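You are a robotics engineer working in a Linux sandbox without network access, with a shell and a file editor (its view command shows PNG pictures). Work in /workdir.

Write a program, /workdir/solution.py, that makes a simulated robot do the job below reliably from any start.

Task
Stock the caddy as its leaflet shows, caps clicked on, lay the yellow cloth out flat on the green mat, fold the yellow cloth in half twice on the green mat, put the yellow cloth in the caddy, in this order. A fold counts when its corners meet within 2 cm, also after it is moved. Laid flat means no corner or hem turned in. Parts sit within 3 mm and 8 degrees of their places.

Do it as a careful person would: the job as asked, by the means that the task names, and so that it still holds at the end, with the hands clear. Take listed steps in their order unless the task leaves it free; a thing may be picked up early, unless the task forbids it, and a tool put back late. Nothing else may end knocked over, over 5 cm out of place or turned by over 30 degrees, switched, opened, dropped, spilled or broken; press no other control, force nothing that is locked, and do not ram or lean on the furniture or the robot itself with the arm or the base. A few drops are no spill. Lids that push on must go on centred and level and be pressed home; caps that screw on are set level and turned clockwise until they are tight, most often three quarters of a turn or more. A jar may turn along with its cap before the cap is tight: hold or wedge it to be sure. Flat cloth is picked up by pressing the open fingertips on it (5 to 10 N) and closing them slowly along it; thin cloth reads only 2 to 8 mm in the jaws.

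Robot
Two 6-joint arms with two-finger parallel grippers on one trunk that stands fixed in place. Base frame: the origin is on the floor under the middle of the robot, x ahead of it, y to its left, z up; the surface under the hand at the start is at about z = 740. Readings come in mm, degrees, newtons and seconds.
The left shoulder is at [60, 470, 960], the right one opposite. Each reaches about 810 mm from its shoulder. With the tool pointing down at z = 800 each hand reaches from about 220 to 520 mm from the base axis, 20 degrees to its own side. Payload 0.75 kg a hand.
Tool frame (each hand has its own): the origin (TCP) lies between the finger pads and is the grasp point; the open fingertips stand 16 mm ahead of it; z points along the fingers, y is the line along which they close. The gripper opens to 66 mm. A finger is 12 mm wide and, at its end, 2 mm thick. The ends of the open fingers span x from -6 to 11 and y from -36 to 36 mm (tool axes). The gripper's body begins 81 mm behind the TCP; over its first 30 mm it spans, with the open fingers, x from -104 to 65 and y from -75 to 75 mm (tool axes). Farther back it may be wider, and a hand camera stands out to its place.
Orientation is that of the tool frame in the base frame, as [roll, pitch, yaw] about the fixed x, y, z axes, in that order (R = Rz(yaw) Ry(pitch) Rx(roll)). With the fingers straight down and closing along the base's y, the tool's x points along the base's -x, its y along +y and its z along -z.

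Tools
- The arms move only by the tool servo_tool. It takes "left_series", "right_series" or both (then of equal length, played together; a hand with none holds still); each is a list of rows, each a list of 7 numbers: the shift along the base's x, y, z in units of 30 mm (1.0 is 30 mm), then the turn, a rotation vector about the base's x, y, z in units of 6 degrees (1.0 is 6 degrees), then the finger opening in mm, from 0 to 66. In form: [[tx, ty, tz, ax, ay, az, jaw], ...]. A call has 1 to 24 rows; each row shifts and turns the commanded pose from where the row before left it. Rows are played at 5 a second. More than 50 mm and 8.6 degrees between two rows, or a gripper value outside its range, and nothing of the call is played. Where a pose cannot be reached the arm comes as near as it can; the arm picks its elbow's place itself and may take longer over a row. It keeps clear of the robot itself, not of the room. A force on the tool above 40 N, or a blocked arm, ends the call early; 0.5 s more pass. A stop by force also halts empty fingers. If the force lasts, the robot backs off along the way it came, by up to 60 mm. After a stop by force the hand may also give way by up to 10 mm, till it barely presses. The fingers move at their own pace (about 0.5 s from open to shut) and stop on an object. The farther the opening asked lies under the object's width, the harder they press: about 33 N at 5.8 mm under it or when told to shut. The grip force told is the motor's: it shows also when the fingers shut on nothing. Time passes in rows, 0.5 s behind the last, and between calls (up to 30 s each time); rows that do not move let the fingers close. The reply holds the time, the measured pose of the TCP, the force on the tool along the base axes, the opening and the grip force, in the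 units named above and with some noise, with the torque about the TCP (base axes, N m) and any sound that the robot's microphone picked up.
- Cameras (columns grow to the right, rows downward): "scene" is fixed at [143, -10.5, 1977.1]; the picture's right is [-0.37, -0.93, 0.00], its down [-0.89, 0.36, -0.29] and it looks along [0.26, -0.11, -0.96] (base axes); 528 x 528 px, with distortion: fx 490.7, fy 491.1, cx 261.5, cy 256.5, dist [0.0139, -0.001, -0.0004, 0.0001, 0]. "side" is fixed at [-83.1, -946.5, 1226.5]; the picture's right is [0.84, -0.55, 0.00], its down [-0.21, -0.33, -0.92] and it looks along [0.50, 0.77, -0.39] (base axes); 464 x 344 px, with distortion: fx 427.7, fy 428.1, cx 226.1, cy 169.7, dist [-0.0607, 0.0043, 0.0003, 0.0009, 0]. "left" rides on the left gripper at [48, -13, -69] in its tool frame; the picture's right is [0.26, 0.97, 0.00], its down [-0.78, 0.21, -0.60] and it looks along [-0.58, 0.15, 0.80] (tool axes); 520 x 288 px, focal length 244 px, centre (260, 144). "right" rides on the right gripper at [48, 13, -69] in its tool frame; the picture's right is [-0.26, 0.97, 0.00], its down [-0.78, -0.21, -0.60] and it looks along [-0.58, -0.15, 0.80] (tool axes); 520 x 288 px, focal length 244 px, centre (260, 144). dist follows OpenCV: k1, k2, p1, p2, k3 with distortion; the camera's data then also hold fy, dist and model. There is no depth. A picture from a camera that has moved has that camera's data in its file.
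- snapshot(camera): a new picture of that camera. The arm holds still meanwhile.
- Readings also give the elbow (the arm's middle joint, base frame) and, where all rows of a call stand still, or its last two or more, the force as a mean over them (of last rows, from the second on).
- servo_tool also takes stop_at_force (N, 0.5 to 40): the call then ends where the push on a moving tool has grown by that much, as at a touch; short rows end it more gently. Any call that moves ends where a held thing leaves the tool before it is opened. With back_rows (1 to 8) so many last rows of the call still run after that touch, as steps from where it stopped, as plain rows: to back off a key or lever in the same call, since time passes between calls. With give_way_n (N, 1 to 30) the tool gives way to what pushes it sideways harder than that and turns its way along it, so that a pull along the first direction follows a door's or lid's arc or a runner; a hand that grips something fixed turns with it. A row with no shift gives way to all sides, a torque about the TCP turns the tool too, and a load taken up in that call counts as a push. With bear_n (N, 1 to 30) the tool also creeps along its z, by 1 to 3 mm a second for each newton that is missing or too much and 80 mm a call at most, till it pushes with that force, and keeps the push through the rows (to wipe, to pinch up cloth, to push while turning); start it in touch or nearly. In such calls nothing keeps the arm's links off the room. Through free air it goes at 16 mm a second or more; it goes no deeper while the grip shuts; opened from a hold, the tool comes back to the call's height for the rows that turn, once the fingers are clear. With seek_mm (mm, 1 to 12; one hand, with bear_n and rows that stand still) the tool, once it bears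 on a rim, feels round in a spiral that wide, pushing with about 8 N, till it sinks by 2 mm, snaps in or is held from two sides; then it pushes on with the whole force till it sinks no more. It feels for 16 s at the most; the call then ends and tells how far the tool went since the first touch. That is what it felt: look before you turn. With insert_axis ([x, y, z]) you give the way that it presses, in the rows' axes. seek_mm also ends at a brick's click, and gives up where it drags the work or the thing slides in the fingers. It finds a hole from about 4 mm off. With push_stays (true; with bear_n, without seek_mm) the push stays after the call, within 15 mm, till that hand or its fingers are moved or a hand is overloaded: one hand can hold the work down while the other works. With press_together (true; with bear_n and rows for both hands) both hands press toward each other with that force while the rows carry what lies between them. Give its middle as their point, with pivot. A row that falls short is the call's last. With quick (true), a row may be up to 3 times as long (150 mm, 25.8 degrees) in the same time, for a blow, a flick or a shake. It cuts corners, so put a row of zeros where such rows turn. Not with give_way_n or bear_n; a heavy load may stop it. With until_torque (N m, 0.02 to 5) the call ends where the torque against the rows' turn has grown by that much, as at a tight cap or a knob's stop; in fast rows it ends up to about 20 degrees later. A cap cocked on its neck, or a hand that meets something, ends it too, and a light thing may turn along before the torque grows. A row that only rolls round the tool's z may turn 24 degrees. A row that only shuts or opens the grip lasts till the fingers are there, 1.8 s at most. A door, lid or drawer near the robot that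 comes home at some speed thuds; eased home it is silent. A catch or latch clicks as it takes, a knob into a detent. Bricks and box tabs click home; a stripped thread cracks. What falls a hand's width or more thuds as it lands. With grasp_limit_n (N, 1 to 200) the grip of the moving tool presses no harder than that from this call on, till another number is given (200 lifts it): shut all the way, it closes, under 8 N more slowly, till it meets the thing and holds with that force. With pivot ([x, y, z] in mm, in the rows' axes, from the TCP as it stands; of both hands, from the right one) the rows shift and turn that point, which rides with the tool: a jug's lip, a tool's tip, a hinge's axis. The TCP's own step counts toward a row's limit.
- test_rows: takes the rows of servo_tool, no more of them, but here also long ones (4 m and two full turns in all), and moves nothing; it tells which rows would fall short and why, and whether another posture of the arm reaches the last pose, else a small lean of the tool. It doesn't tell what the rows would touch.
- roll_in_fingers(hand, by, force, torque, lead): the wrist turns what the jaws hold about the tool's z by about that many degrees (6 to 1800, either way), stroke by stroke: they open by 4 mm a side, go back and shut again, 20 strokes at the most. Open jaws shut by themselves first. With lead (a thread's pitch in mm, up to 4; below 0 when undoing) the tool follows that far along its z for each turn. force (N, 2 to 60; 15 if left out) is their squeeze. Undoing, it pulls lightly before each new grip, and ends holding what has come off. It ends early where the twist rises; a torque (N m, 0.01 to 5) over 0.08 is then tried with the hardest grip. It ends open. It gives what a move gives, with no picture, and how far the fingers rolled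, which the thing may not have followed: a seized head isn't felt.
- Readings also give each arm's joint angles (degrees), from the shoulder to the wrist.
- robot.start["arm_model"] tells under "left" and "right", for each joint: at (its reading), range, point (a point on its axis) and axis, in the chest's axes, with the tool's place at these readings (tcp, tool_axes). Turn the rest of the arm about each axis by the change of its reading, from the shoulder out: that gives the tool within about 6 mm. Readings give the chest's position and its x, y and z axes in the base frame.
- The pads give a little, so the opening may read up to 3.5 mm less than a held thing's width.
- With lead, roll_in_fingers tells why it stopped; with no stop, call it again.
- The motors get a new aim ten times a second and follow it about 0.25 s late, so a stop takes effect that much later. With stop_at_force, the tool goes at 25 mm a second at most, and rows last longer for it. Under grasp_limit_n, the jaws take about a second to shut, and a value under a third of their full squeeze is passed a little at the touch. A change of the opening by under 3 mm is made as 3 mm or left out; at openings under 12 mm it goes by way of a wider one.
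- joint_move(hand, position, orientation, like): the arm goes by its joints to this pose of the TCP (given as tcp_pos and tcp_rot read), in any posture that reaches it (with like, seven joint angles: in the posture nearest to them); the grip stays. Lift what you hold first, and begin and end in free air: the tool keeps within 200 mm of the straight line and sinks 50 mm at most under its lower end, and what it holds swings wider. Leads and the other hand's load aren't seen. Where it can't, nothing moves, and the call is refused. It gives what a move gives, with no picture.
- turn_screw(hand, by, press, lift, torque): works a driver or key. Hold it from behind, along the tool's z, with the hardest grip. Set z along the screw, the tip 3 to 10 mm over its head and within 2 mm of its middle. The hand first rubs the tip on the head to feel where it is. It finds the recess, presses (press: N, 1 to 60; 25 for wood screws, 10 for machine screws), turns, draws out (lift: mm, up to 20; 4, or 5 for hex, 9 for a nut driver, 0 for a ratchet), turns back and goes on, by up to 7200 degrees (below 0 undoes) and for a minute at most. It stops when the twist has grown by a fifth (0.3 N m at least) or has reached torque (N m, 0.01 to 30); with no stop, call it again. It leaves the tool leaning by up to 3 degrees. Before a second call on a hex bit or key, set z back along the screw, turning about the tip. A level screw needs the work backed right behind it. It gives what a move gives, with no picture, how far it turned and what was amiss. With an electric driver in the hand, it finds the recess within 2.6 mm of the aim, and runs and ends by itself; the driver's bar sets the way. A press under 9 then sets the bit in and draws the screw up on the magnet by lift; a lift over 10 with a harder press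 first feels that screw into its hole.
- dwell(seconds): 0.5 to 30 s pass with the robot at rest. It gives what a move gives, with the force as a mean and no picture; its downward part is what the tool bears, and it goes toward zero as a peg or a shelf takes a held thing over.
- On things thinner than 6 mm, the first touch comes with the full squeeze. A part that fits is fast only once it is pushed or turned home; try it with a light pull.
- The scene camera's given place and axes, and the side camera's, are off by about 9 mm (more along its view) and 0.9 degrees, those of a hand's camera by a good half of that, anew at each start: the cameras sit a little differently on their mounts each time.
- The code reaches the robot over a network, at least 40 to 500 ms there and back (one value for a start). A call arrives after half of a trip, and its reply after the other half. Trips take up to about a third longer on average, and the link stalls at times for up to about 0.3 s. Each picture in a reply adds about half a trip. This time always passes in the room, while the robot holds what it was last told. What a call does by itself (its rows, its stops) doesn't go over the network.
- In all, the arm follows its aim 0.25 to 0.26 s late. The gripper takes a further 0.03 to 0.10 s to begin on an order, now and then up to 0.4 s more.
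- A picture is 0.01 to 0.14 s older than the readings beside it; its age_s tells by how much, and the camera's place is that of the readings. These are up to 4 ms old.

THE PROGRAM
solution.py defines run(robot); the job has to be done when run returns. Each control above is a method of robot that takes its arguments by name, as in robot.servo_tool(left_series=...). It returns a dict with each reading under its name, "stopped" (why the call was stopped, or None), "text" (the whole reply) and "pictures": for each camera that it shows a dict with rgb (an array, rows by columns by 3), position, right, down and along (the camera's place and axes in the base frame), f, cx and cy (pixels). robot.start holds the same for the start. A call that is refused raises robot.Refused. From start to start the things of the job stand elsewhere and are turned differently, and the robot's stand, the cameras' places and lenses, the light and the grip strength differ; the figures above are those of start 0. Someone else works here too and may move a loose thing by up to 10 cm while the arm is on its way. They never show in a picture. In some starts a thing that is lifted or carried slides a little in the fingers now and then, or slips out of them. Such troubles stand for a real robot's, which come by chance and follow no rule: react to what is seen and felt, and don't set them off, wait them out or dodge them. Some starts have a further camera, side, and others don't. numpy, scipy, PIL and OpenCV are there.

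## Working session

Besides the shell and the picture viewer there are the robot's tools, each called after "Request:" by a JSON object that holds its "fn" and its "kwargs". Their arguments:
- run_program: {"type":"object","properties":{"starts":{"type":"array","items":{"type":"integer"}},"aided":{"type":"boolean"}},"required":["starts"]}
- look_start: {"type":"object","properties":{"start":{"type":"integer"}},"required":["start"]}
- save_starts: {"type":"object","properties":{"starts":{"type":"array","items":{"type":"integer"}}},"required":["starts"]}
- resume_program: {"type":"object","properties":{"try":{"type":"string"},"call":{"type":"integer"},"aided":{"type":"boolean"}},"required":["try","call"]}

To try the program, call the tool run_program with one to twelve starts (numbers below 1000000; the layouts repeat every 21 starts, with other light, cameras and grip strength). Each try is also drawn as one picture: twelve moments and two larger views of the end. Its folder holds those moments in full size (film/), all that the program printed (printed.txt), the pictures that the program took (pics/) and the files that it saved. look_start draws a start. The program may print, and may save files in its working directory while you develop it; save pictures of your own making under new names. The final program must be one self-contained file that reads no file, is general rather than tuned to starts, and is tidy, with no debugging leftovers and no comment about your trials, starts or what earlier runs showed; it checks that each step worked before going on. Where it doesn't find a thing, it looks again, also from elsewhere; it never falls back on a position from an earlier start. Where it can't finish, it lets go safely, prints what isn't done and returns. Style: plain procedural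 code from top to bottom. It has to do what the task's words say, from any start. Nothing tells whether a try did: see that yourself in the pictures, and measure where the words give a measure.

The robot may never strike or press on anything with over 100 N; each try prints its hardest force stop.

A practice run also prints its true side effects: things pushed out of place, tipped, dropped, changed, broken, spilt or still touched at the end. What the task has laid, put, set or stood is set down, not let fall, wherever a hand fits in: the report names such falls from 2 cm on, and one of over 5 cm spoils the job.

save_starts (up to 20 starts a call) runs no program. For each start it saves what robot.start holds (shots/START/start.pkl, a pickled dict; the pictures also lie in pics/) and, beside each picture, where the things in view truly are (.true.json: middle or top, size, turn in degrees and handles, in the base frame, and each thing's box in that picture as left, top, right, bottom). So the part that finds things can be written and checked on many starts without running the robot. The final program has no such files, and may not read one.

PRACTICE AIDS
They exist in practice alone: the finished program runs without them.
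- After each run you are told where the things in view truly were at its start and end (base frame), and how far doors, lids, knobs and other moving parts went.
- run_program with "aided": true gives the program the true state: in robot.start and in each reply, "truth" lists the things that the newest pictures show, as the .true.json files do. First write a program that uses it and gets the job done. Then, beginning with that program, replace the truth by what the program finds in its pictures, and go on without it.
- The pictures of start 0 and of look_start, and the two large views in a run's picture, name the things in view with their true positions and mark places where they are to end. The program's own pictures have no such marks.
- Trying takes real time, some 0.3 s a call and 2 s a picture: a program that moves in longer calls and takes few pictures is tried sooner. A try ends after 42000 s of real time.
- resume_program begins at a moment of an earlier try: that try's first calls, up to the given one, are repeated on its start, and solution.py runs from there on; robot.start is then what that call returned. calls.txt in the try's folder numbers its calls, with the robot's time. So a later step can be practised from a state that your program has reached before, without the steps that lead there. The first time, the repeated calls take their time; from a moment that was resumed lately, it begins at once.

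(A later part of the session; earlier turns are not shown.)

```bash
cd /workdir && cat src/parts.py; cat exp/e6.py devlog.py dev.py offl.py sh.py
```

```text
# ---------------------------------------------------------------- finding the parts

# Profiles from the foot up: height, radius and the colour above that height. For the flat brush, half its thickness.
PROFILES = {
    "bottle": [(0, 17, "blue"), (28, 17, "pale"), (68, 17, "blue"), (75, 16.5, "blue"), (82, 11, "pale"),
               (86, 11, "pale"), (87, 9, "pale"), (96, 9, "pale"), (97, 6, "pale"), (106, 6, "pale")],
    "tube": [(0, 12, "pale"), (72, 12, "pale"), (73, 11, "pale"), (76, 11, "pale"), (77, 8, "any"), (83, 8, "any")],
    "brush": [(0, 7, "yellow"), (30, 7, "yellow"), (58, 5, "any"), (67, 5, "dark"), (68, 4.2, "dark"), (90, 4.2, "dark")],
    "puffer": [(0, 14, "red"), (26, 14, "red"), (32, 18, "red"), (40, 20.4, "red"), (48, 21, "red"), (57, 19.6, "red"),
               (65, 16, "red"), (71, 11, "red"), (75, 4.5, "dark"), (112, 1.5, "dark")],
    "lid": [(0, 12.3, "green"), (16, 12.3, "green")],
    "cap": [(0, 11, "orange"), (24, 11, "orange")]}
BRUSH_HALF_WIDTH = 12.6
HUES = {"blue": (205, 22, 0.5), "red": (0, 13, 0.6), "orange": (23, 9, 0.45), "yellow": (45, 10, 0.62),
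        "green": (122, 17, 0.45), "cloth": (40, 17, 0.4)}


def colour_map(view, colour):
    """How much each pixel looks like a colour, from 0 to 1."""
    maps = view.setdefault("maps", {})
    if colour not in maps:
        hue, sat, val = hue_sat_val(view)
        level = mat_brightness(view)
        if colour == "mat":
            maps[colour] = mat_colour(view) * (1 - colour_map(view, "green"))
        elif colour == "any":
            maps[colour] = 1 - colour_map(view, "mat")
        elif colour == "pale":
            maps[colour] = ramp(sat, 0.3 + 0.12 * hue_near(hue, 80, 45), 0.2) * ramp(val, 0.5 * level, 0.7 * level)
        elif colour == "dark":
            maps[colour] = ramp(val, 0.75 * level, 0.55 * level) * ramp(sat, 0.55, 0.4)
        else:
            middle, width, least = HUES[colour]
            maps[colour] = hue_near(hue, middle, width) * ramp(sat, least - 0.08, least + 0.08) * ramp(val, 0.08, 0.13)
    return maps[colour]


def height_of(name):
    return PROFILES[name][-1][0]


def section(name, z):
    """Radius and colour at a height."""
    heights, radii, colours = zip(*PROFILES[name])
    return np.interp(z, heights, radii), colours[np.searchsorted(heights, z, "right") - 1]


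def rings(name, step=4.0):
    """Points on a part's surface in its own frame, ring above ring."""
    heights = np.union1d([row[0] for row in PROFILES[name]], np.arange(0, height_of(name), step))
    round_ = np.array([towards(a) for a in np.arange(0, 360, 7.5)])
    square = round_ / np.linalg.norm(round_, 5, axis=1, keepdims=True)
    radii = [section(name, z)[0] for z in heights]
    return np.array([(square * [r, BRUSH_HALF_WIDTH, 0] if name == "brush" else r * round_) + z * UP
                     for r, z in zip(radii, heights)])


def part_evidence(view, name, feet):
    """For each place of the foot: how far a view speaks for the part standing there, and how much of it is in sight."""
    facing = at((view["t"] - feet).T, np.zeros(len(feet))).T
    facing /= np.maximum(np.linalg.norm(facing, axis=1, keepdims=True), 1e-6)
    across = np.cross(facing, UP)
    total, seen, levels = np.zeros(len(feet)), np.zeros(len(feet)), np.linspace(0.1, 0.92, 7) * height_of(name)
    for z in levels:
        radius, colour = section(name, z)
        like, mat = colour_map(view, colour), colour_map(view, "mat")
        wide = 1.3 * (BRUSH_HALF_WIDTH if name == "brush" else radius) + 4
        inside = project(view, feet + z * UP + radius * np.array([0.6 * facing + k * across for k in (-0.5, 0.5)]))
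        outside = project(view, feet + z * UP + wide * np.array([-across, across]))
        free = sample(view["free"], inside, order=0).mean(0)
        total += free * ((sample(like, inside) - 0.7 * sample(mat, inside)).mean(0)
                         - 0.8 * (sample(like, outside) * sample(view["free"], outside, order=0)).mean(0))
        seen += free
    ground = project(view, feet + 30 * np.array([-across, across, facing]))
    total += 0.25 * seen * (sample(colour_map(view, "mat"), ground).max(0) - 1)
    return total / len(levels), seen / len(levels)


def search_part(name, views, near=None, reach=0):
    """The likeliest place of a part's foot on the mat and its score, over all the mat or near a place."""
    x, y, _ = S["caddy"]
    if near is None:
        feet = grid(np.arange(245, x + 160, 6), np.arange(y - 300, y + 480, 6), TABLE)
        feet = feet[(np.abs(to_caddy(feet)[:, :2]) > CADDY_HIGH[:2] + 5).any(1)]
    else:
        feet = near + grid(*[np.arange(-reach, reach + 1, 3)] * 2, 0)
    for fine in (grid(*[np.arange(-6, 7, 1)] * 2, 0), None):
        evidence = np.array([part_evidence(view, name, feet) for view in views])
        scores = evidence[:, 0].sum(0) / (evidence[:, 1].sum(0) + 0.08 * len(views))
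        best = feet[scores.argmax()]
        if fine is not None:
            feet = best + fine
    return best, scores.max()


def silhouette(view, points):
    """Those points of a stack of rings that lie on its outline in a view: their indices, pixels and normals."""
    pixels = project(view, points)
    low = np.clip(pixels.reshape(-1, 2).min(0), -300, 800) - 8
    scaled = np.clip((pixels - low) * 3, 0, 3000)
    mask = np.zeros(tuple(scaled.reshape(-1, 2).max(0)[::-1].astype(int) + 24), np.uint8)
    for pair in zip(scaled, scaled[1:]):
        cv2.fillConvexPoly(mask, cv2.convexHull(np.rint(np.vstack(pair)).astype(np.int32)), 1)
    depth = cv2.distanceTransform(mask, cv2.DIST_L2, 5)
    scaled = scaled.reshape(-1, 2)
    chosen = np.flatnonzero(sample(depth, scaled) < 1.8)
    slope = np.gradient(cv2.GaussianBlur(mask.astype(np.float32), (0, 0), 4))
    normals = -np.c_[sample(slope[1], scaled[chosen]), sample(slope[0], scaled[chosen])]
    normals /= np.maximum(np.linalg.norm(normals, axis=1, keepdims=True), 1e-9)
    _, spread = np.unique(np.rint(scaled[chosen] / 6), axis=0, return_index=True)
    return chosen[spread], pixels.reshape(-1, 2)[chosen[spread]], normals[spread]


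def colour_borders(view, name, pose, own):
    """Points on the near side of a part where one colour meets another: as `silhouette`, with the colour inside."""
    out = []
    for below, above in zip(PROFILES[name], PROFILES[name][1:]):
        if below[2] != above[2] and above[1] > 4.6:
            ring = own[own[:, 0, 2] == above[0]][0]
            placed = ring @ pose[1].T + pose[0]
            outward = np.cross(np.roll(placed, -1, 0) - np.roll(placed, 1, 0), pose[1][:, 2])
            near = np.flatnonzero([unit(n) @ unit(view["t"] - p) > 0.25 for n, p in zip(outward, placed)])
            way, colour = (-1, above[2]) if below[2] in ("pale", "any") else (1, below[2])
            for k in near:
                before, here, after, up = project(view, np.array([placed[k - 1], placed[k], placed[(k + 1) % len(ring)],
                                                                  placed[k] + way * pose[1][:, 2]]))
                normal = unit((after - before)[::-1] * [1, -1])
                out.append((ring[k], here, normal * np.sign(normal @ (up - here)), colour))
    return out


def part_edges(view, name, pose, radius, hidden=None):
    """Points of a part's edges in its own frame with the pixels found for them and normals; and how many were sought.

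    Points between the two heights in `hidden` are left out."""
    own = rings(name)
    chosen, start, normals = silhouette(view, own @ pose[1].T + pose[0])
    sought = [(point, pixel, normal, section(name, point[2])[1])
              for point, pixel, normal in zip(own.reshape(-1, 3)[chosen], start, normals)]
    points, start, normals, colours = map(np.array, zip(*sought, *colour_borders(view, name, pose, own)))
    steps = np.arange(-radius - 2, radius + 2.01, 0.5)
    line = start[:, None] + steps[:, None] * normals[:, None]
    rgb = cv2.GaussianBlur(view["rgb"].astype(np.float32), (0, 0), 0.7)
    profile = np.stack([sample(rgb[..., c], line) for c in range(3)], -1)
    change = np.linalg.norm(profile[:, 5:-3] - profile[:, 3:-5], axis=2)
    like = np.zeros(line.shape[:2])
    for colour in set(colours):
        like[colours == colour] = sample(colour_map(view, colour), line[colours == colour])
    free = sample(view["free"], line, order=0)
    change *= free[:, 8:] * free[:, :-8]
    steps = steps[4:-4]
    strength = change * (0.1 + like[:, :-8]) * (1.25 - like[:, 8:]) * np.exp(-0.7 * (steps / radius)**2)
    row, best = np.arange(len(points)), np.clip(strength.argmax(1), 1, len(steps) - 2)
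    before, peak, after = change[row, best - 1], change[row, best], change[row, best + 1]
    offset = steps[best] + 0.5 * np.clip(0.5 * (before - after) / np.minimum(before - 2 * peak + after, -1e-6), -1, 1)
    in_sight = free[:, free.shape[1] // 2] > 0
    if hidden:
        in_sight &= (points[:, 2] < hidden[0]) | (points[:, 2] > hidden[1])
    found = (strength[row, best] > 3) & in_sight
    return (points[found], (start + offset[:, None] * normals)[found], normals[found]), in_sight.sum()


def fit_part(name, views, pose_for, spread, start, radii=(6, 4, 2.5)):
    """Fits the numbers that `pose_for` turns into a pose. Returns them and the share of the outline that agrees."""
    x = np.array(start, float)

    def errors(x):
        p, R = pose_for(x)
        return np.concatenate([edge_errors(view, e[0] @ R.T + p, *e[1:]) for view, (e, _) in zip(views, edges)])

    for radius in radii:
        edges = [part_edges(view, name, pose_for(x), radius) for view in views]
        x = least_squares(lambda x: np.r_[softened(errors(x), radius / 4), (x - start) / spread], x, x_scale=spread).x
    return x, (np.abs(errors(x)) < 1.3).sum() / max(sum(count for _, count in edges), 25)


def standing(x):
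    return at(x, TABLE), turn([0, 0, x[2]])


def fit_standing(name, views, foot):
    """Place and yaw of a part that stands near `foot`, and how well that fits."""
    fits = [fit_part(name, views, standing, np.array([8, 8, 40.0]), [foot[0], foot[1], yaw])
            for yaw in (np.arange(-75, 90, 30) if name == "brush" else [0])]
    return max(fits, key=lambda fit: fit[1])
NAMES=dict(bottle='blue spray bottle',tube='swab tube',brush='yellow dusting brush',puffer='red air puffer',cap='orange spray cap',lid='green swab lid')
def true_off(name):
    t,c=true(NAMES[name]),true('white cleaning')
    if t and c: return (np.array(t['centre'])-c['centre'])[:2]-HOLES[CLOSES.get(name,name)],t['centre'][2]-height_of(name)/2-740-SEAT_HEIGHT[name],t.get('tilt')
def run(robot):
    prepare(robot)
    for name in PROFILES:
        try:
            stock(name)
        except Stuck as e:
            print(e); break
        look("right")
        dbg("DONE", name, true_off(name))
    rise("right", 890)
    look_from("right", viewpoint("right", seat_of("brush") + 50 * UP, 10, 15, 260))

# ---- dev logging (not part of the final program)
import pickle as _pk
class _Log:
    def __init__(s, r):
        s._r = r; s.Refused = r.Refused; s.start = r.start; s.n = 0; s.truth = r.start.get('truth'); s.t = 0
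        s._f = open('log.pkl', 'wb'); s._w('start', {}, r.start)
    def _w(s, name, kw, rep):
        _pk.dump((s.n, name, kw, rep), s._f); s._f.flush()
    def __getattr__(s, name):
        f = getattr(s._r, name)
        def g(**kw):
            rep = f(**kw); s.n += 1
            if rep.get('truth'): s.truth = rep['truth']
            s.t = rep.get('time', s.t)
            s._w(name, kw, rep)
            return rep
        return g
_run = run
def run(robot):
    import builtins
    lg = _Log(robot)
    globals()['LOG'] = lg
    globals()['print'] = lambda *a, **k: builtins.print('[%d %.0fs]' % (lg.n, lg.t), *a, flush=True, **k)
    np.set_printoptions(precision=1, suppress=True, linewidth=200)
    _run(lg)
def dbg(*a):
    import builtins
    with open('dbg.txt','a') as f: builtins.print('[%d %.0fs]' % (LOG.n, LOG.t), *a, file=f)
def true(name):
    for t in LOG.truth or []:
        if name in t['name']: return t
import pickle,glob,numpy as np,cv2
np.set_printoptions(precision=2,suppress=True,linewidth=200)
def rundir(n):
    return glob.glob('/workdir/runs/%03d_*'%int(n))[0] if str(n).isdigit() else n
def load(n):
    out=[]
    with open(rundir(n)+'/log.pkl','rb') as f:
        while True:
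            try: out.append(pickle.load(f))
            except Exception: break
    return out
def pics(n,cam=None):
    out=[];last=None
    for i,name,kw,rep in load(n):
        if 'time' in rep: last=rep
        for c,p in (rep.get('pictures') or {}).items():
            if cam is None or c in cam:
                p=dict(p);p['n']=i;p['cam']=c;p['read']=last;p['truth']=rep.get('truth');out.append(p)
    return out
def montage(ims,path,cols=3,scale=1,labels=None):
    o=[]
    h=max(i.shape[0] for i in ims);w=max(i.shape[1] for i in ims)
    for k,im in enumerate(ims):
        if im.ndim==2: im=np.dstack([im]*3)
        b=np.zeros((h,w,3),np.uint8);b[:im.shape[0],:im.shape[1]]=im
        b=cv2.resize(b,None,fx=scale,fy=scale,interpolation=cv2.INTER_CUBIC if scale>1 else cv2.INTER_AREA)
        b=np.ascontiguousarray(b[:,:,::-1])
        if labels: cv2.putText(b,str(labels[k]),(4,18),0,0.6,(255,0,255),2)
        o.append(b)
    while len(o)%cols:o.append(np.zeros_like(o[0]))
    cv2.imwrite(path,np.vstack([np.hstack(o[i:i+cols]) for i in range(0,len(o),cols)]),[cv2.IMWRITE_JPEG_QUALITY,92])
def up(p):
    return np.ascontiguousarray(p['rgb'][::-1,::-1]) if p['cam'] in('left','right') else p['rgb'].copy()
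def tr(p,name):
    for t in (p.get('truth') or []):
        if name in t['name']: return t
# offline helpers: load the source modules without a robot
from dev import *
import os
def dbg(*a):
    if not QUIET: print(*a)
QUIET=False
for m in ('kin','cam','motion','calib','survey','parts','stock','cloth','fold'):
    if os.path.exists(f'/workdir/src/{m}.py'): exec(open(f'/workdir/src/{m}.py').read())
class FakeRobot:
    Refused=RuntimeError
    def __init__(s,start): s.start=start
    def snapshot(s,camera): return {'pictures':{camera:s.pic}}
def view_of(p):
    S['reading']=p['read'];S['robot'].pic=p
    v=look(p['cam']);v['n']=p['n'];v['truth']=p.get('truth');return v
def fresh(run):
    L=load(run);begin(FakeRobot(L[0][3]));return L
def dots(im,px,c=(255,0,255),r=1):
    for u in np.reshape(px,(-1,2)):
        if abs(u).max()<2000: cv2.circle(im,(int(u[0]*16),int(u[1]*16)),int(r*16),c,-1,cv2.LINE_AA,4)
    return im
import sys,re
# compact view of a dbg.txt: sh.py run start [from call] [to call]
f=open(f'/workdir/runs/{sys.argv[1]}_start{sys.argv[2]}/dbg.txt').read();a=int(sys.argv[3]) if len(sys.argv)>3 else 0;b=int(sys.argv[4]) if len(sys.argv)>4 else 1e9
f=re.sub(r'\n(?!\[\d+ \d+s\])',' ',f);out='';last=None
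for l in f.split('\n'):
    m=re.match(r'\[(\d+) (\d+)s\] (.*)',l)
    if not m or not a<=int(m[1])<=b: continue
    t=re.sub(r'\s+',' ',m[3].replace('array','').replace('[ ','[')).strip()
    if t.startswith(('calib','seen','plans','first','off','width','caddy agrees')): continue
    if t.startswith('at '):
        g=re.match(r'at (\[.*?\]) \[.*, (.*?)\] ?(.*)',t)
        if g[1]!=last: out+=f' {g[1]}{float(g[2]):.0f}{g[3]}'
        last=g[1];continue
    t=re.sub(r'^sight \[.*?\] ','sight ',t);t=re.sub(r'second.*\] [0-9.]* (\d+ [-0-9]+ [-0-9.]+)$',r'plan \1',t)
    out+=f'\n{m[1]} {t[:200]}'
print(out)
```

```bash
cd /workdir && cat src/stock.py
```

```text
# ---------------------------------------------------------------- stocking the caddy

HOLES = {"bottle": (101.5, 69.5), "tube": (101.5, 21.7), "brush": (101.5, -20), "puffer": (101.5, -67.3)}
CLOSES = {"lid": "tube", "cap": "bottle"}
SEAT_HEIGHT = {"bottle": 4, "tube": 4, "brush": 4, "puffer": 4, "lid": 76, "cap": 90}  # of the foot, over the mat
ENTRY_HEIGHT = {"bottle": 26, "tube": 26, "brush": 26, "puffer": 26, "lid": 87, "cap": 110}
GRIP_HEIGHT = {"bottle": 60, "tube": 60, "brush": 62, "puffer": 50, "lid": 10, "cap": 12}
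GRIP_FORCE = {"bottle": 25, "tube": 20, "brush": 25, "puffer": 28, "lid": 28, "cap": 28}
SQUEEZED = {"puffer": (31, 72)}  # heights between which the grip changes a part's outline
PAD = np.array([4.0, 0, 8])  # the middle of the pads, in the tool's frame
CARRY_HEIGHT = 122.0
PART_VIEWS = {"right": [((380, -430, 1020), 0, -20), ((360, -240, 1020), 20, -22), ((350, -100, 985), 50, -8)],
              "left": [((335, 90, 1010), -45, -22)]}


def seat_of(name):
    return from_caddy(np.array([*HOLES[CLOSES.get(name, name)], SEAT_HEIGHT[name]], float))


def grip_width(name, across=0):
    if name == "brush":
        return 2 * (section(name, 50)[0] if across else BRUSH_HALF_WIDTH)
    return 2 * section(name, GRIP_HEIGHT[name])[0]


def gripper_pieces(opening):
    """Points all over each finger and each block of the gripper's body, in the tool's frame."""
    fingers = [np.array([[x, side * (opening / 2 + share * min(2 + 0.48 * d, 23)), TIP - d] for d in range(0, 85, 4)
                         for x in np.linspace(max(-0.42 * d, -29), min(10 + 0.27 * d, 27), 3 + d // 10)
                         for share in (0.1, 1)]) for side in (-1, 1)]
    blocks = [(np.linspace(-32, 22, 5), np.linspace(-76, 76, 13), (-68, -97)),
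              (np.linspace(35, 66, 3), np.linspace(-5, 28, 3), (-66, -90)),
              (np.linspace(-106, -40, 5), np.linspace(-48, 48, 7), (-92, -135))]
    return fingers + [np.vstack([grid(xs, ys, z) for z in zs]) for xs, ys, zs in blocks]


def clearance(points, but=None):
    """The least distance from these points to the caddy, its leaflet and the parts."""
    local = to_caddy(points)
    gaps = [np.max(np.abs(local) - CADDY_HIGH, 1), S["leaflet"] + 0.3 * local[:, 2] - points[:, 0]]
    for name, foot in [*S["feet"].items(), *((name, seat_of(name)) for name in S["seated"])]:
        if name not in (but, CLOSES.get(but)):
            heights, radii, _ = zip(*PROFILES[name])
            z = points[:, 2] - foot[2]
            radius = BRUSH_HALF_WIDTH if name == "brush" else np.interp(z, heights, radii)
            gaps.append(np.maximum(np.linalg.norm((points - foot)[:, :2], axis=1) - radius, z - heights[-1]))
    return np.min(gaps)


def strain(hand, pose):
    """How awkward a pose is for an arm: 0 when easy, over 100 when out of the question."""
    q = joints_at(hand, pose)
    span = np.linalg.norm(pose[0] - HAND_LENGTH * pose[1][:, 2] - SHOULDER[hand] - S["model"][hand][6:9])
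    return (200 * (not within_limits(q) or span > 594) + max(0, span - 560) / 4 + max(0, 30 - abs(q[4]))
            + max(0, abs(q[3]) - 40) / 4 + max(0, abs(q[5]) - 110) / 4)


def would_reach(hand, poses):
    last, rows = tool_pose(hand), []
    for pose in poses:
        rows.append([*((pose[0] - last[0]) / 30).tolist(), *(turn_vector(pose[1] @ last[1].T) / 6).tolist(), OPEN])
        last = pose
    return not any("fall short" in key for key in call("test_rows", **{hand + "_series": rows}))


def grip_pose(name, foot, azimuth, lean):
    return pose_with(PAD, foot + GRIP_HEIGHT[name] * UP, tool_frame(azimuth, lean))


def grip_cost(name, foot, azimuth, lean, opening, rise):
    pose = grip_pose(name, foot, azimuth, lean)
    points = np.vstack(gripper_pieces(opening)) @ pose[1].T + pose[0]
    on_cloth = np.linalg.norm(points[points[:, 2] < TABLE + 35, None, :2] - S["heap"][:, :2], axis=2)
    return (max(strain("right", pose), strain("right", shifted(pose, rise * UP)))
            + 4 * max(0, 7 - clearance(points, name)) + max(0, 12 - np.min(on_cloth, initial=99))
            + abs(wrap(azimuth - radial("right", foot))) / 40)


def plan_grips(name, foot, yaw):
    """Ways to carry a part to its seat, best first: lean, azimuth at the pick, azimuth at the seat, width held."""
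    seat, plans = seat_of(name), []
    for lean in (0, 8, 14, 20, 26, 32, 38, 44):
        if name == "brush":
            pairs = [(yaw + k + flip, S["caddy"][2] + k, grip_width(name, k)) for k in (0, 90, -90) for flip in (-180, 0, 180)]
        else:
            azimuth = min(range(-45, 91, 15), key=lambda a: grip_cost(name, seat, a, lean, grip_width(name) + 6, 50))
            pairs = [(a, azimuth, grip_width(name)) for a in radial("right", foot) + np.arange(-90, 91, 15)]
        plans += [(grip_cost(name, foot, pick, lean, width + 16, CARRY_HEIGHT) + abs(lean - 18) / 6
                   + grip_cost(name, seat, place, lean, width + 6, 50), lean, pick, place, width)
                  for pick, place, width in pairs]
    dbg("plans", [np.round(p, 1).tolist() for p in sorted(plans)[:2]])
    return [plan[1:] for plan in sorted(plans) if plan[0] < 200]


def note_heap(views):
    """Notes where on the mat the crumpled cloth lies."""
    places = grid(np.arange(250, 720, 10), S["caddy"][1] + np.arange(-200, 520, 10), TABLE + 4)
    free = np.array([sample(view["free"], project(view, places), order=0) for view in views])
    cloth = np.array([sample(colour_map(view, "cloth"), project(view, places)) for view in views])
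    S["heap"] = places[(cloth * free).sum(0) > 0.75 * free.sum(0) + 0.2]


def note_parts(views):
    for name in PROFILES:
        if name not in S["seated"]:
            foot, score = search_part(name, views)
            dbg("seen", name, foot, round(score, 2))
            S["feet"].pop(name, None)
            if score > 0.25:
                S["feet"][name] = foot
    note_heap(views)


def survey(hand):
    return [look_from(hand, (np.array(place, float), tool_frame(azimuth, lean))) for place, azimuth, lean in PART_VIEWS[hand]]


def rise(hand, z):
    pose = tool_pose(hand)
    if pose[0][2] < z:
        go(hand, (at(pose[0], z), pose[1]))


def descend(hand, pose, stages):
    """Comes down on a pose in stages, each of which puts right what the last one missed."""
    for height in stages:
        if not go(hand, shifted(pose, height * UP), step=26):
            return False
    return True


def pick_part(name):
    """Takes a standing part. Returns its pose in the tool's frame and the yaw it is to get, or None."""
    foot = S["feet"][name]
    middle = foot + height_of(name) / 2 * UP
    first = look_from("right", viewpoint("right", middle, radial("right", foot), 5, 200, 890))
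    foot, score = search_part(name, [first], foot, 15)
    x, fit = fit_standing(name, [first], foot)
    dbg("first", name, x, round(score, 2), round(fit, 2))
    if score < 0.25 or fit < 0.4:
        return None
    foot = S["feet"][name] = at(x, TABLE)
    for lean, azimuth, place, width in plan_grips(name, foot, x[2])[:8]:
        grip = grip_pose(name, foot, azimuth, lean)
        above = shifted(grip, (height_of(name) + 32 - GRIP_HEIGHT[name]) * UP)
        high = at(grip[0], max(890, above[0][2])), grip[1]
        if would_reach("right", [high, grip]):
            break
    else:
        raise Stuck(f"the {name} is out of reach")
    swing({"right": high})
    go("right", above, above)
    second = look("right")
    (x2, fit), yaw = fit_part(name, [second], standing, np.array([8, 8, 10.0]), x, (14, 8, 4, 2.5)), x[2]
    x, both = fit_part(name, [first, second], standing, np.array([8, 8, 10.0]), x2, (4, 2.5))
    dbg("second", x2, round(fit, 2), x, round(both, 2), lean, round(azimuth), place)
    if fit < 0.4:
        return None
    if name == "brush":
        azimuth += x[2] - yaw
    grip = grip_pose(name, at(x, TABLE), azimuth, lean)
    S["jaw"]["right"] = min(width + 16, OPEN)
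    if not descend("right", grip, (30, 12, 0)):
        return None
    dbg("off", tool_pose("right")[0] - grip[0])
    still(["right"], [0], grasp_limit_n=GRIP_FORCE[name])
    dbg("width", reading("right", "gripper_width"), reading("right", "grasp_force"))
    if abs(reading("right", "gripper_width") - width + 1.5) > 7:
        still(["right"], [min(width + 16, OPEN)])
        return None
    p, R = tool_pose("right")
    yaw = x[2] if name == "brush" else azimuth
    held = (at(x, TABLE) - p) @ R * [1, 0, 1], R.T @ turn([0, 0, yaw])
    return held, yaw + place - azimuth - S["caddy"][2]


def tool_for(held, foot, yaw):
    return pose_with(held[0], foot, turn([0, 0, yaw]) @ held[1].T)


def held_pose(held):
    p, R = tool_pose("right")
    return p + R @ held[0], R @ held[1]


def blanked(view, pieces, margin):
    """The view with these convex pieces, each a set of points, left out."""
    hidden = np.zeros(view["free"].shape, np.uint8)
    for points in pieces:
        cv2.fillConvexPoly(hidden, cv2.convexHull(np.clip(project(view, points), -3000, 3000).astype(np.int32)), 1)
    return dict(view, free=view["free"] * (1 - cv2.dilate(hidden, np.ones((2 * margin + 1,) * 2, np.uint8))))


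def without(view, poses):
    """The view with these parts, given with their poses, left out."""
    stacks = [rings(name, 20) @ R.T + p for name, (p, R) in poses.items()]
    return blanked(view, [np.vstack(pair) for stack in stacks for pair in zip(stack, stack[1:])], 3)


def without_gripper(view, hand, margin):
    if view["name"] == hand:
        return view
    p, R = tool_pose(hand)
    return blanked(view, [points @ R.T + p for points in gripper_pieces(reading(hand, "gripper_width"))], margin)


def in_front(view, pose, but=None):
    """The poses of the seated parts that are nearer to the camera than a pose."""
    poses = {name: (seat_of(name), turn([0, 0, S["caddy"][2]])) for name in S["seated"] if name != but}
    distance = np.linalg.norm((pose[0] - view["t"])[:2])
    return {name: other for name, other in poses.items()
            if np.linalg.norm((other[0] - view["t"])[:2]) < distance - 20 or CLOSES.get(name, "") == but}


def hole_rims():
    """Samples of the rims of the rack's empty holes, in the caddy's frame."""
    out = [np.zeros((0, 9))]
    for name in set(HOLES) - set(S["seated"]):
        corners = rings(name)[0] + 0.5 * np.array([towards(a) for a in np.arange(0, 360, 7.5)])
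        if name == "brush":
            corners = np.array([[7.5, 13.5, 0], [-7.5, 13.5, 0], [-7.5, -13.5, 0], [7.5, -13.5, 0]])
        corners = corners[::2 if name != "brush" else 1] + at(HOLES[name], RACK_HIGH[2])
        out += [line_samples(a, b, np.cross(unit(b - a), UP), 2.5) for a, b in zip(corners, np.roll(corners, -1, 0))]
    return np.vstack(out)


def sunk(pose):
    """The heights on a part that the rack hides."""
    return -1, TABLE + RACK_HIGH[2] + 2 - pose[0][2]


def rack_edges(view, radius):
    """Edges of the caddy, of its empty holes and of the parts that stand in it, all placed in the room."""
    upright = turn([0, 0, S["caddy"][2]])
    seated = {name: (seat_of(name), upright) for name in S["seated"]}
    bare = without(view, seated)
    points, pixels, normals = caddy_edges(bare, radius)
    edges = [(from_caddy(points), pixels, normals)]
    rims = hole_rims()
    rims = np.c_[from_caddy(rims[:, :3]), rims[:, 3:6] @ upright.T, rims[:, 6:] @ upright.T]
    if len(rims):
        pixels, normals, found = find_edges(bare, np.minimum(brightness(view), 90), rims, radius, 5)
        edges.append((rims[found, :3], pixels[found], normals[found]))
    for name, pose in seated.items():
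        points, pixels, normals = part_edges(without(view, in_front(view, pose, name)), name, pose, radius,
                                             sunk(pose))[0]
        edges.append((points @ upright.T + pose[0], pixels, normals))
    return [np.vstack(column) for column in zip(*edges)]


def sight(name, held):
    """Sees the held part and the rack with both hands' cameras, and notes if the caddy has crept.

    Returns how the part lies in the fingers; the same with the arm's own error added, to steer by; and how much of the
    part's outline agrees."""
    still(["right"], [0])
    views, (p, R) = [look(hand) for hand in HANDS], tool_pose("right")
    grip = held[0] + held[1][:, 2] * GRIP_HEIGHT[name]

    def in_tool(x):
        turned = turn([x[15], x[16], 0]) @ held[1] @ turn([0, 0, x[17]])
        return grip + x[12:15] - turned[:, 2] * GRIP_HEIGHT[name], turned

    def scene(x):
        fitted = [dict(view, R=view["R"] @ turn(y[:3]), t=view["t"] + y[3:] - at(x[18:], 0))
                  for view, y in zip(views, (x[:6], x[6:12]))]
        swivel = fitted[1]["R"] @ views[1]["R"].T
        foot, axes = in_tool(x)
        return fitted, (fitted[1]["t"] + swivel @ (p + R @ foot - views[1]["t"]), swivel @ R @ axes)

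    def errors(x):
        fitted, (foot, axes) = scene(x)
        return (np.concatenate([edge_errors(view, *edges) for view, edges in zip(fitted, rack)]),
                np.concatenate([edge_errors(view, e[0] @ axes.T + foot, *e[1:]) for view, (e, _) in zip(fitted, part)]))

    start = x = np.r_[S.get("drift", np.zeros(12)), np.zeros(8)]
    drift = 1.0 if "drift" in S else 3.0
    spread = np.r_[[0.3] * 3, [2 * drift] * 3, [0.2] * 3, [drift] * 3, 2, 0.7, 3, 1.5, 4, 2.5, 1, 1]
    for radius in (10, 6, 4, 2.5, 2.5):
        fitted, pose = scene(x)
        rack = [rack_edges(without(without_gripper(view, "right", 4), {name: pose}), radius) for view in fitted]
        part = [part_edges(without(without_gripper(view, "right", 0), in_front(view, pose)), name, pose, radius, hidden)
                for view, hidden in zip(fitted, (sunk(pose), SQUEEZED.get(name, sunk(pose))))]
        x = least_squares(lambda x: np.r_[0.5 * softened(np.concatenate(errors(x)), radius / 4), (x - start) / spread],
                          x, x_scale=spread, max_nfev=8).x
    fit = (np.abs(errors(x)[1]) < 1.3).sum() / max(sum(count for _, count in part), 25)
    S["drift"], S["caddy"] = x[:12] * np.repeat([0, 1, 0, 1], 3), S["caddy"] + at(x[18:], 0)
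    S["FIT"], (foot, axes) = scene(np.r_[x[:18], 0, 0])
    dbg("sight", x, round(fit, 2), [len(e[0]) for e in rack], [len(e[0][0]) for e in part], name,
        "EST", foot + axes[:, 2] * height_of(name) / 2 - seat_of(name) - height_of(name) / 2 * UP, round(tilt(axes)), "TRUE", true_off(name))
    return in_tool(x), ((foot - p) @ R, R.T @ axes), fit


def tilt(axes):
    return np.degrees(np.arccos(min(axes[2, 2], 1.0)))


def caddy_agreement(view):
    """The share of the caddy's visible outline that is found where the caddy is thought to be."""
    view = without(without_gripper(view, "right", 5), {name: standing([*seat_of(name)[:2], 0]) for name in S["seated"]})
    fitted, edges = fitted_to_caddy(view, (8, 4, 2.5), (0.4, 0.4, 0.4, 3, 3, 3))
    outline = from_caddy(box_outline(CADDY_LOW, CADDY_HIGH, to_caddy(view["t"]), 6)[:, :3])
    moved = np.linalg.norm(fitted["t"] - view["t"])
    share = len(edges[0]) / max(sample(view["free"], project(fitted, outline), order=0).sum(), 20)
    dbg("caddy agrees", round(share, 2), round(moved, 1))
    return share if moved < 9 else 0


def find_caddy(hand):
    """Finds the caddy anew after it has been moved."""
    middle = from_caddy(np.zeros(3))
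    views = [without_gripper(look_from(hand, viewpoint(hand, middle, radial(hand, middle) + azimuth, 10, 450)), "right", 5)
             for azimuth in (-15, 5)]
    caddy = max((search_caddy(view, S["caddy"], 120) for view in views), key=lambda found: found[1])[0]
    for radius in (12, 8, 4, 2.5):
        edges = [caddy_edges(view, radius, caddy) for view in views]
        caddy = least_squares(lambda x: softened(np.concatenate(
            [edge_errors(view, from_caddy(e[0], x), *e[1:]) for view, e in zip(views, edges)] + [0.01 * (x - caddy)]),
            radius / 4), caddy).x
    dbg("caddy", S["caddy"], "->", caddy)
    S["caddy"] = caddy


def watch(name):
    """Brings the left hand's camera to bear on a part's seat, making sure of the caddy's place."""
    for attempt in range(2):
        target = at(seat_of(name), TABLE + 0.5 * ENTRY_HEIGHT[name] + 20)
        view = look_from("left", viewpoint("left", target, radial("left", target) + 7, 24, 320, 920))
        if attempt or caddy_agreement(view) > 0.4:
            return
        find_caddy("left")


def mouth_of(name):
    """The mouth of a part's seat, and axes there: outwards from the shoulder, leftwards and up."""
    mouth = at(seat_of(name), TABLE + ENTRY_HEIGHT[name])
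    return mouth, turn([0, 0, radial("right", mouth)])


def off_mouth(name, steer):
    mouth, axes = mouth_of(name)
    dbg("   at", (held_pose(steer)[0] - mouth) @ axes, reading("right", "contact_force"), S["sounds"])
    return (held_pose(steer)[0] - mouth) @ axes


def lead_foot(name, steer, *offsets, step=9):
    """Shifts the tool so that the held part's foot passes through these offsets from the mouth of its seat."""
    now, axes = off_mouth(name, steer), mouth_of(name)[1]
    go("right", *[shifted(tool_pose("right"), axes @ (offset - now)) for offset in np.array(offsets)], step=step, rest=1)
    return off_mouth(name, steer)


def upright_at(name, held, yaw, offset):
    mouth, axes = mouth_of(name)
    return tool_for(held, mouth + axes @ offset, yaw + S["caddy"][2])


def insert(name, steer, yaw):
    """Lowers the part into its seat and pushes it home. False if it has met the rim instead.

    A part for the rack lands a little short and slides outwards until it sinks in; a cap comes straight down."""
    depth, short = ENTRY_HEIGHT[name] - SEAT_HEIGHT[name], 0 if name in CLOSES else -2.5
    S["sounds"] = ""
    lead_foot(name, steer, (short - 2, -1, 6))
    for _ in range(3):
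        off = lead_foot(name, steer, (short, 0, 2))
        if abs(off[0] - short) < 1.6 and abs(off[1]) < 0.7:
            break
    off = lead_foot(name, steer, (short, 0, -2), (short / 2, 0, -3.5), (0, 0, -5))
    if off[2] > -3:
        off = lead_foot(name, steer, (0, -1.5, -3), (0, 1.5, -3), (0, 0, -3.5))
    if off[2] > -3:
        return False
    for height in (-0.6 * depth, -depth, -depth):
        if off[2] > 2 - depth:
            go("right", upright_at(name, steer, yaw, (0, 0, height)), step=9, rest=1)
            off = off_mouth(name, steer)
    if name in CLOSES and off[2] > 5 - depth:
        off = lead_foot(name, steer, *[(*(4 * towards(a)[:2]), off[2]) for a in range(0, 361, 60)], (0, 0, off[2] - 2))
    if off[2] > 6 - depth:
        return False
    for force in (12, 19, 26, 32) if name in CLOSES else (4,):
        if "snap" not in S["sounds"]:
            press(["right"], force)
            off_mouth(name, steer)
    press(["right"], 0)
    return name not in CLOSES or "snap" in S["sounds"]


def set_part(name, held, yaw):
    """Carries the held part to its seat and sets it in. False if it has slipped out on the way."""
    S["feet"].pop(name)
    go("right", shifted(tool_pose("right"), (TABLE + CARRY_HEIGHT - held_pose(held)[0][2]) * UP), step=30)
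    go("right", upright_at(name, held, yaw, (-45, -20, CARRY_HEIGHT - ENTRY_HEIGHT[name])), step=30)
    watch(name)
    steer = held
    for attempt in range(9):
        if reading("right", "gripper_width") < 4:
            return False
        off = off_mouth(name, steer)
        if off[2] < 5:
            lead_foot(name, steer, (*off[:2], 18), step=20)
        go("right", *[upright_at(name, steer, yaw, offset) for offset in ((-26, -12, 26), (-10, -5, 13))], step=20)
        held, steer, fit = sight(name, held)
        if fit < 0.35 or off_mouth(name, steer)[2] < 6 or tilt(held_pose(steer)[1]) > 3.5 + attempt / 3:
            continue
        if insert(name, steer, yaw):
            held, steer, fit = sight(name, held)
            foot, axes = held_pose(steer)
            if name in CLOSES or fit > 0.35 and np.linalg.norm(foot - seat_of(name)) < 6 and tilt(axes) < 7:
                break
    else:
        raise Stuck(f"the {name} does not go into its place")
    still(["right"], [min(max(reading("right", "gripper_width"), grip_width(name)) + 12, OPEN)])
    go("right", shifted(tool_pose("right"), (height_of(name) - GRIP_HEIGHT[name] + 35) * UP), step=20)
    S["seated"].append(name)
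    return True


def stock(name):
    for attempt in range(5):
        rise("right", 890)
        if attempt or name not in S["feet"]:
            note_parts(survey("right"))
        got = name in S["feet"] and pick_part(name)
        done = got and set_part(name, *got)
        swing({"left": PARKED["left"]})
        if done:
            return
    raise Stuck(f"the {name} could not be taken")


def prepare(robot):
    begin(robot)
    S.update(feet={}, seated=[])
    swing(PARKED, OPEN)
    S["caddy"], score = search_caddy(look("scene"))
    views = calibrate("right", 1)[0] + survey("right")
    swing({"right": PARKED["right"]})
    views += calibrate("left", 0)[0] + survey("left")
    swing({"left": PARKED["left"]})
    S["leaflet"] = S["caddy"][0] + 158
    note_parts(views)
```

```bash
cd /workdir && ls runs | tr '\n' ' '; ls shots/0 shots/0/pics 2>/dev/null; cat shots/0/pics/*scene*.true.json 2>/dev/null | head -c 4000; cat exp/lib0.py | head -60
```

```text
002_start0 003_start1 003_start2 003_start3 003_start4 004_start16 004_start6 004_start7 005_start0 005_start1 005_start11 005_start13 005_start17 005_start5 005_start8 005_start9 006_start1 007_start0 007_start13 007_start5 008_start13 008_start14 008_start19 008_start2 008_start5 008_start9 009_start18 009_start19 010_start13 010_start14 010_start19 010_start2 010_start5 010_start9 011_start0 011_start10 011_start11 011_start13 011_start17 011_start2 011_start3 011_start9 shots/0:
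pics
start.pkl

shots/0/pics:
000_left.json
000_left.png
000_left.true.json
000_right.json
000_right.png
000_right.true.json
000_scene.json
000_scene.png
000_scene.true.json
000_side.json
000_side.png
000_side.true.json
{"time_s": 0.0, "things": [{"name": "blue spray bottle", "centre": [393.0, -454.0, 793.0], "size": [34.0, 34.0, 106.0], "yaw": -93.0, "tilt": 0, "foot_top_z": [740.0, 846.0], "box": [382, 236, 398, 250]}, {"name": "swab tube", "centre": [340.0, -459.0, 781.0], "size": [24.0, 24.0, 83.0], "yaw": 42.0, "tilt": 0, "foot_top_z": [740.0, 823.0], "box": [395, 249, 412, 266]}, {"name": "yellow dusting brush", "centre": [289.0, -250.0, 785.0], "size": [27.0, 14.0, 90.0], "yaw": -97.0, "tilt": 0, "foot_top_z": [740.0, 830.0], "box": [330, 300, 345, 313]}, {"name": "red air puffer", "centre": [359.0, -151.0, 796.0], "size": [42.0, 42.0, 112.0], "yaw": -36.0, "tilt": 0, "foot_top_z": [740.0, 852.0], "box": [281, 286, 297, 304]}, {"name": "orange spray cap", "centre": [302.0, -512.0, 752.0], "size": [22.0, 22.0, 24.0], "yaw": -149.0, "tilt": 0, "foot_top_z": [740.0, 764.0], "box": [420, 260, 431, 271]}, {"name": "green swab lid", "centre": [290.0, -336.0, 748.0], "size": [26.0, 26.0, 16.0], "yaw": -67.0, "tilt": 0, "foot_top_z": [740.0, 756.0], "box": [360, 290, 371, 301]}, {"name": "yellow cloth", "centre": [494.0, -137.0, 763.0], "corners": [[408.0, -142.0, 764.0], [570.0, -246.0, 767.0], [572.0, -219.0, 768.0], [463.0, -47.0, 748.0]], "top_z": 806.0, "own_corners": [[464.0, -95.0, 741.0], [408.0, -142.0, 764.0], [572.0, -219.0, 768.0], [532.0, -92.0, 741.0]], "lies_open": 0.22, "box": [234, 210, 294, 286]}, {"name": "green mat", "top": [575.0, -34.0, 740.0], "size": [997.0, 633.0], "yaw": -90.0}, {"name": "caddy", "top": [471.0, -310.0, 744.0], "size": [194.0, 202.0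], "yaw": -90.0}, {"name": "white cleaning caddy", "centre": [500.0, -310.0, 754.0], "size": [200.0, 266.0, 28.0], "yaw": -90.0, "tilt": 0, "foot_top_z": [740.0, 768.0], "box": [269, 171, 380, 286]}, {"name": "brass thumb nut", "centre": [357.0, -620.0, 750.0], "size": [22.0, 22.0, 21.0], "yaw": -90.0, "tilt": 0, "foot_top_z": [740.0, 761.0]}, {"name": "finned aluminium block", "centre": [447.0, -648.0, 757.0], "size": [58.0, 58.0, 34.0], "yaw": -86.0, "tilt": 0, "foot_top_z": [740.0, 774.0], "box": [430, 182, 464, 214]}, {"name": "burnt processor", "centre": [262.0, -633.0, 755.0], "size": [38.0, 38.0, 4.0], "yaw": -90.0, "tilt": 0, "foot_top_z": [753.0, 757.0]}, {"name": "caddy leaflet", "centre": [763.0, -215.0, 873.0], "size": [420.0, 193.0, 265.0], "yaw": -88.0, "tilt": 0, "foot_top_z": [740.0, 1005.0], "box": [155, 52, 336, 217]}, {"name": "pink chip rest", "centre": [262.0, -633.0, 746.0], "size": [56.0, 56.0, 13.0], "yaw": -90.0, "tilt": 0, "foot_top_z": [740.0, 753.0], "box": [463, 266, 475, 276]}, {"name": "brass thumb nut", "centre": [357.0, -676.0, 750.0], "size": [22.0, 22.0, 21.0], "yaw": -90.0, "tilt": 0, "foot_top_z": [740.0, 761.0], "box": [466, 219, 476, 228]}]}import numpy as np, cv2
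from scipy.spatial.transform import Rotation as Rot
S={}
def frame(az,tilt,roll=0):
    return (Rot.from_euler('z',az,degrees=True)*Rot.from_euler('y',-tilt,degrees=True)*Rot.from_euler('z',roll,degrees=True)).as_matrix()@np.diag([-1.,1,-1])
def pose(h):
    r=S['r']; return np.array(r[h+'_tcp_pos'],float),Rot.from_euler('xyz',r[h+'_tcp_rot'],degrees=True).as_matrix()
def init(robot):
    S['robot']=robot;S['r']=robot.start
    for h in('left','right'):
        S[h]=pose(h);S[h+'jaw']=min(66,robot.start[h+'_gripper_width'])
def rv(R): return Rot.from_matrix(R).as_rotvec(degrees=True)
def moves(goals,step=45,hold=0,**kw):
    n=1
    d={}
    for h,(p,R,jaw) in goals.items():
        p0,R0=S[h]
        p=p0 if p is None else np.array(p,float);R=R0 if R is None else R
        if jaw is not None:S[h+'jaw']=jaw
        d[h]=(p-p0,rv(R@R0.T));S[h]=(p,R)
        n=max(n,int(np.ceil(np.linalg.norm(d[h][0])/step)),int(np.ceil(np.linalg.norm(d[h][1])/8)))
    rows={h:[list(map(float,[*(a/n/30),*(b/n/6),S[h+'jaw']]))]*n+[[0,0,0,0,0,0,S[h+'jaw']]]*hold for h,(a,b) in d.items()}
    for i in range(0,n+hold,24):
        r=S['robot'].servo_tool(**{h+'_series':rows[h][i:i+24] for h in rows},**kw);S['r']=r
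        if r['stopped'] or any('out of reach' in k for k in r):
            dbg('stopped',r['stopped'])
            for h in goals:S[h]=pose(h)
            break
    for k in r:
        if 'reach' in k or 'sound' in k or 'heard' in k: dbg(k,r[k])
    return r
def move(h,p=None,R=None,jaw=None,**kw): return moves({h:(p,R,jaw)},**kw)
def snap(c): return S['robot'].snapshot(camera=c)['pictures'][c]
def show(h,tag=''):
    p,R=pose(h);r=S['r']
    dbg(tag,h,p,'err',p-S[h][0],rv(R@S[h][1].T),'F',r[h+'_contact_force'],'w',r[h+'_gripper_width'],r[h+'_grasp_force'])

SH={'left':np.array([60,470,960.]),'right':np.array([60,-470,960.])}
def aim(h,p,mint=0,roll=None,yaw=None):
    p=np.array(p,float);d=p-SH[h];az=np.degrees(np.arctan2(d[1],d[0]))
    for t in range(mint,100,2):
        R=frame(az,t);w=p-199.7*R[:,2]-SH[h]
        if np.linalg.norm(w)<585 and not (w[2]>300 and t<(w[2]-300)/3):break
    return frame(az,t,0 if yaw is None else yaw-az)
def cloth(tag=''):
    c=true('cloth')
    if c: dbg(tag,'cloth',c['centre'],c['own_corners'],c['lies_open'],c['top_z'])
    return c
def pinch(h,p,R,jaw=40,f=7):
    p=np.array([p[0],p[1],740.])
    move(h,p-R[:,2]*16+[0,0,70],R,jaw)
    move(h,S[h][0]+p-R[:,2]*16+[0,0,14]-pose(h)[0],step=20);show(h,'near')
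    r=S['robot'].servo_tool(**{h+'_series':[[0,0,0,0,0,0,jaw]]*6+[[0,0,0,0,0,0,jaw*(7-k)/8] for k in range(8)]+[[0,0,0,0,0,0,0]]*2},bear_n=f,insert_axis=[0,0,-1]);S['r']=r
    dbg({k:v for k,v in r.items() if k not in('text','truth') and 'joint' not in k and 'chest' not in k})
    S[h]=pose(h);S[h+'jaw']=0;show(h,'pinched')
```

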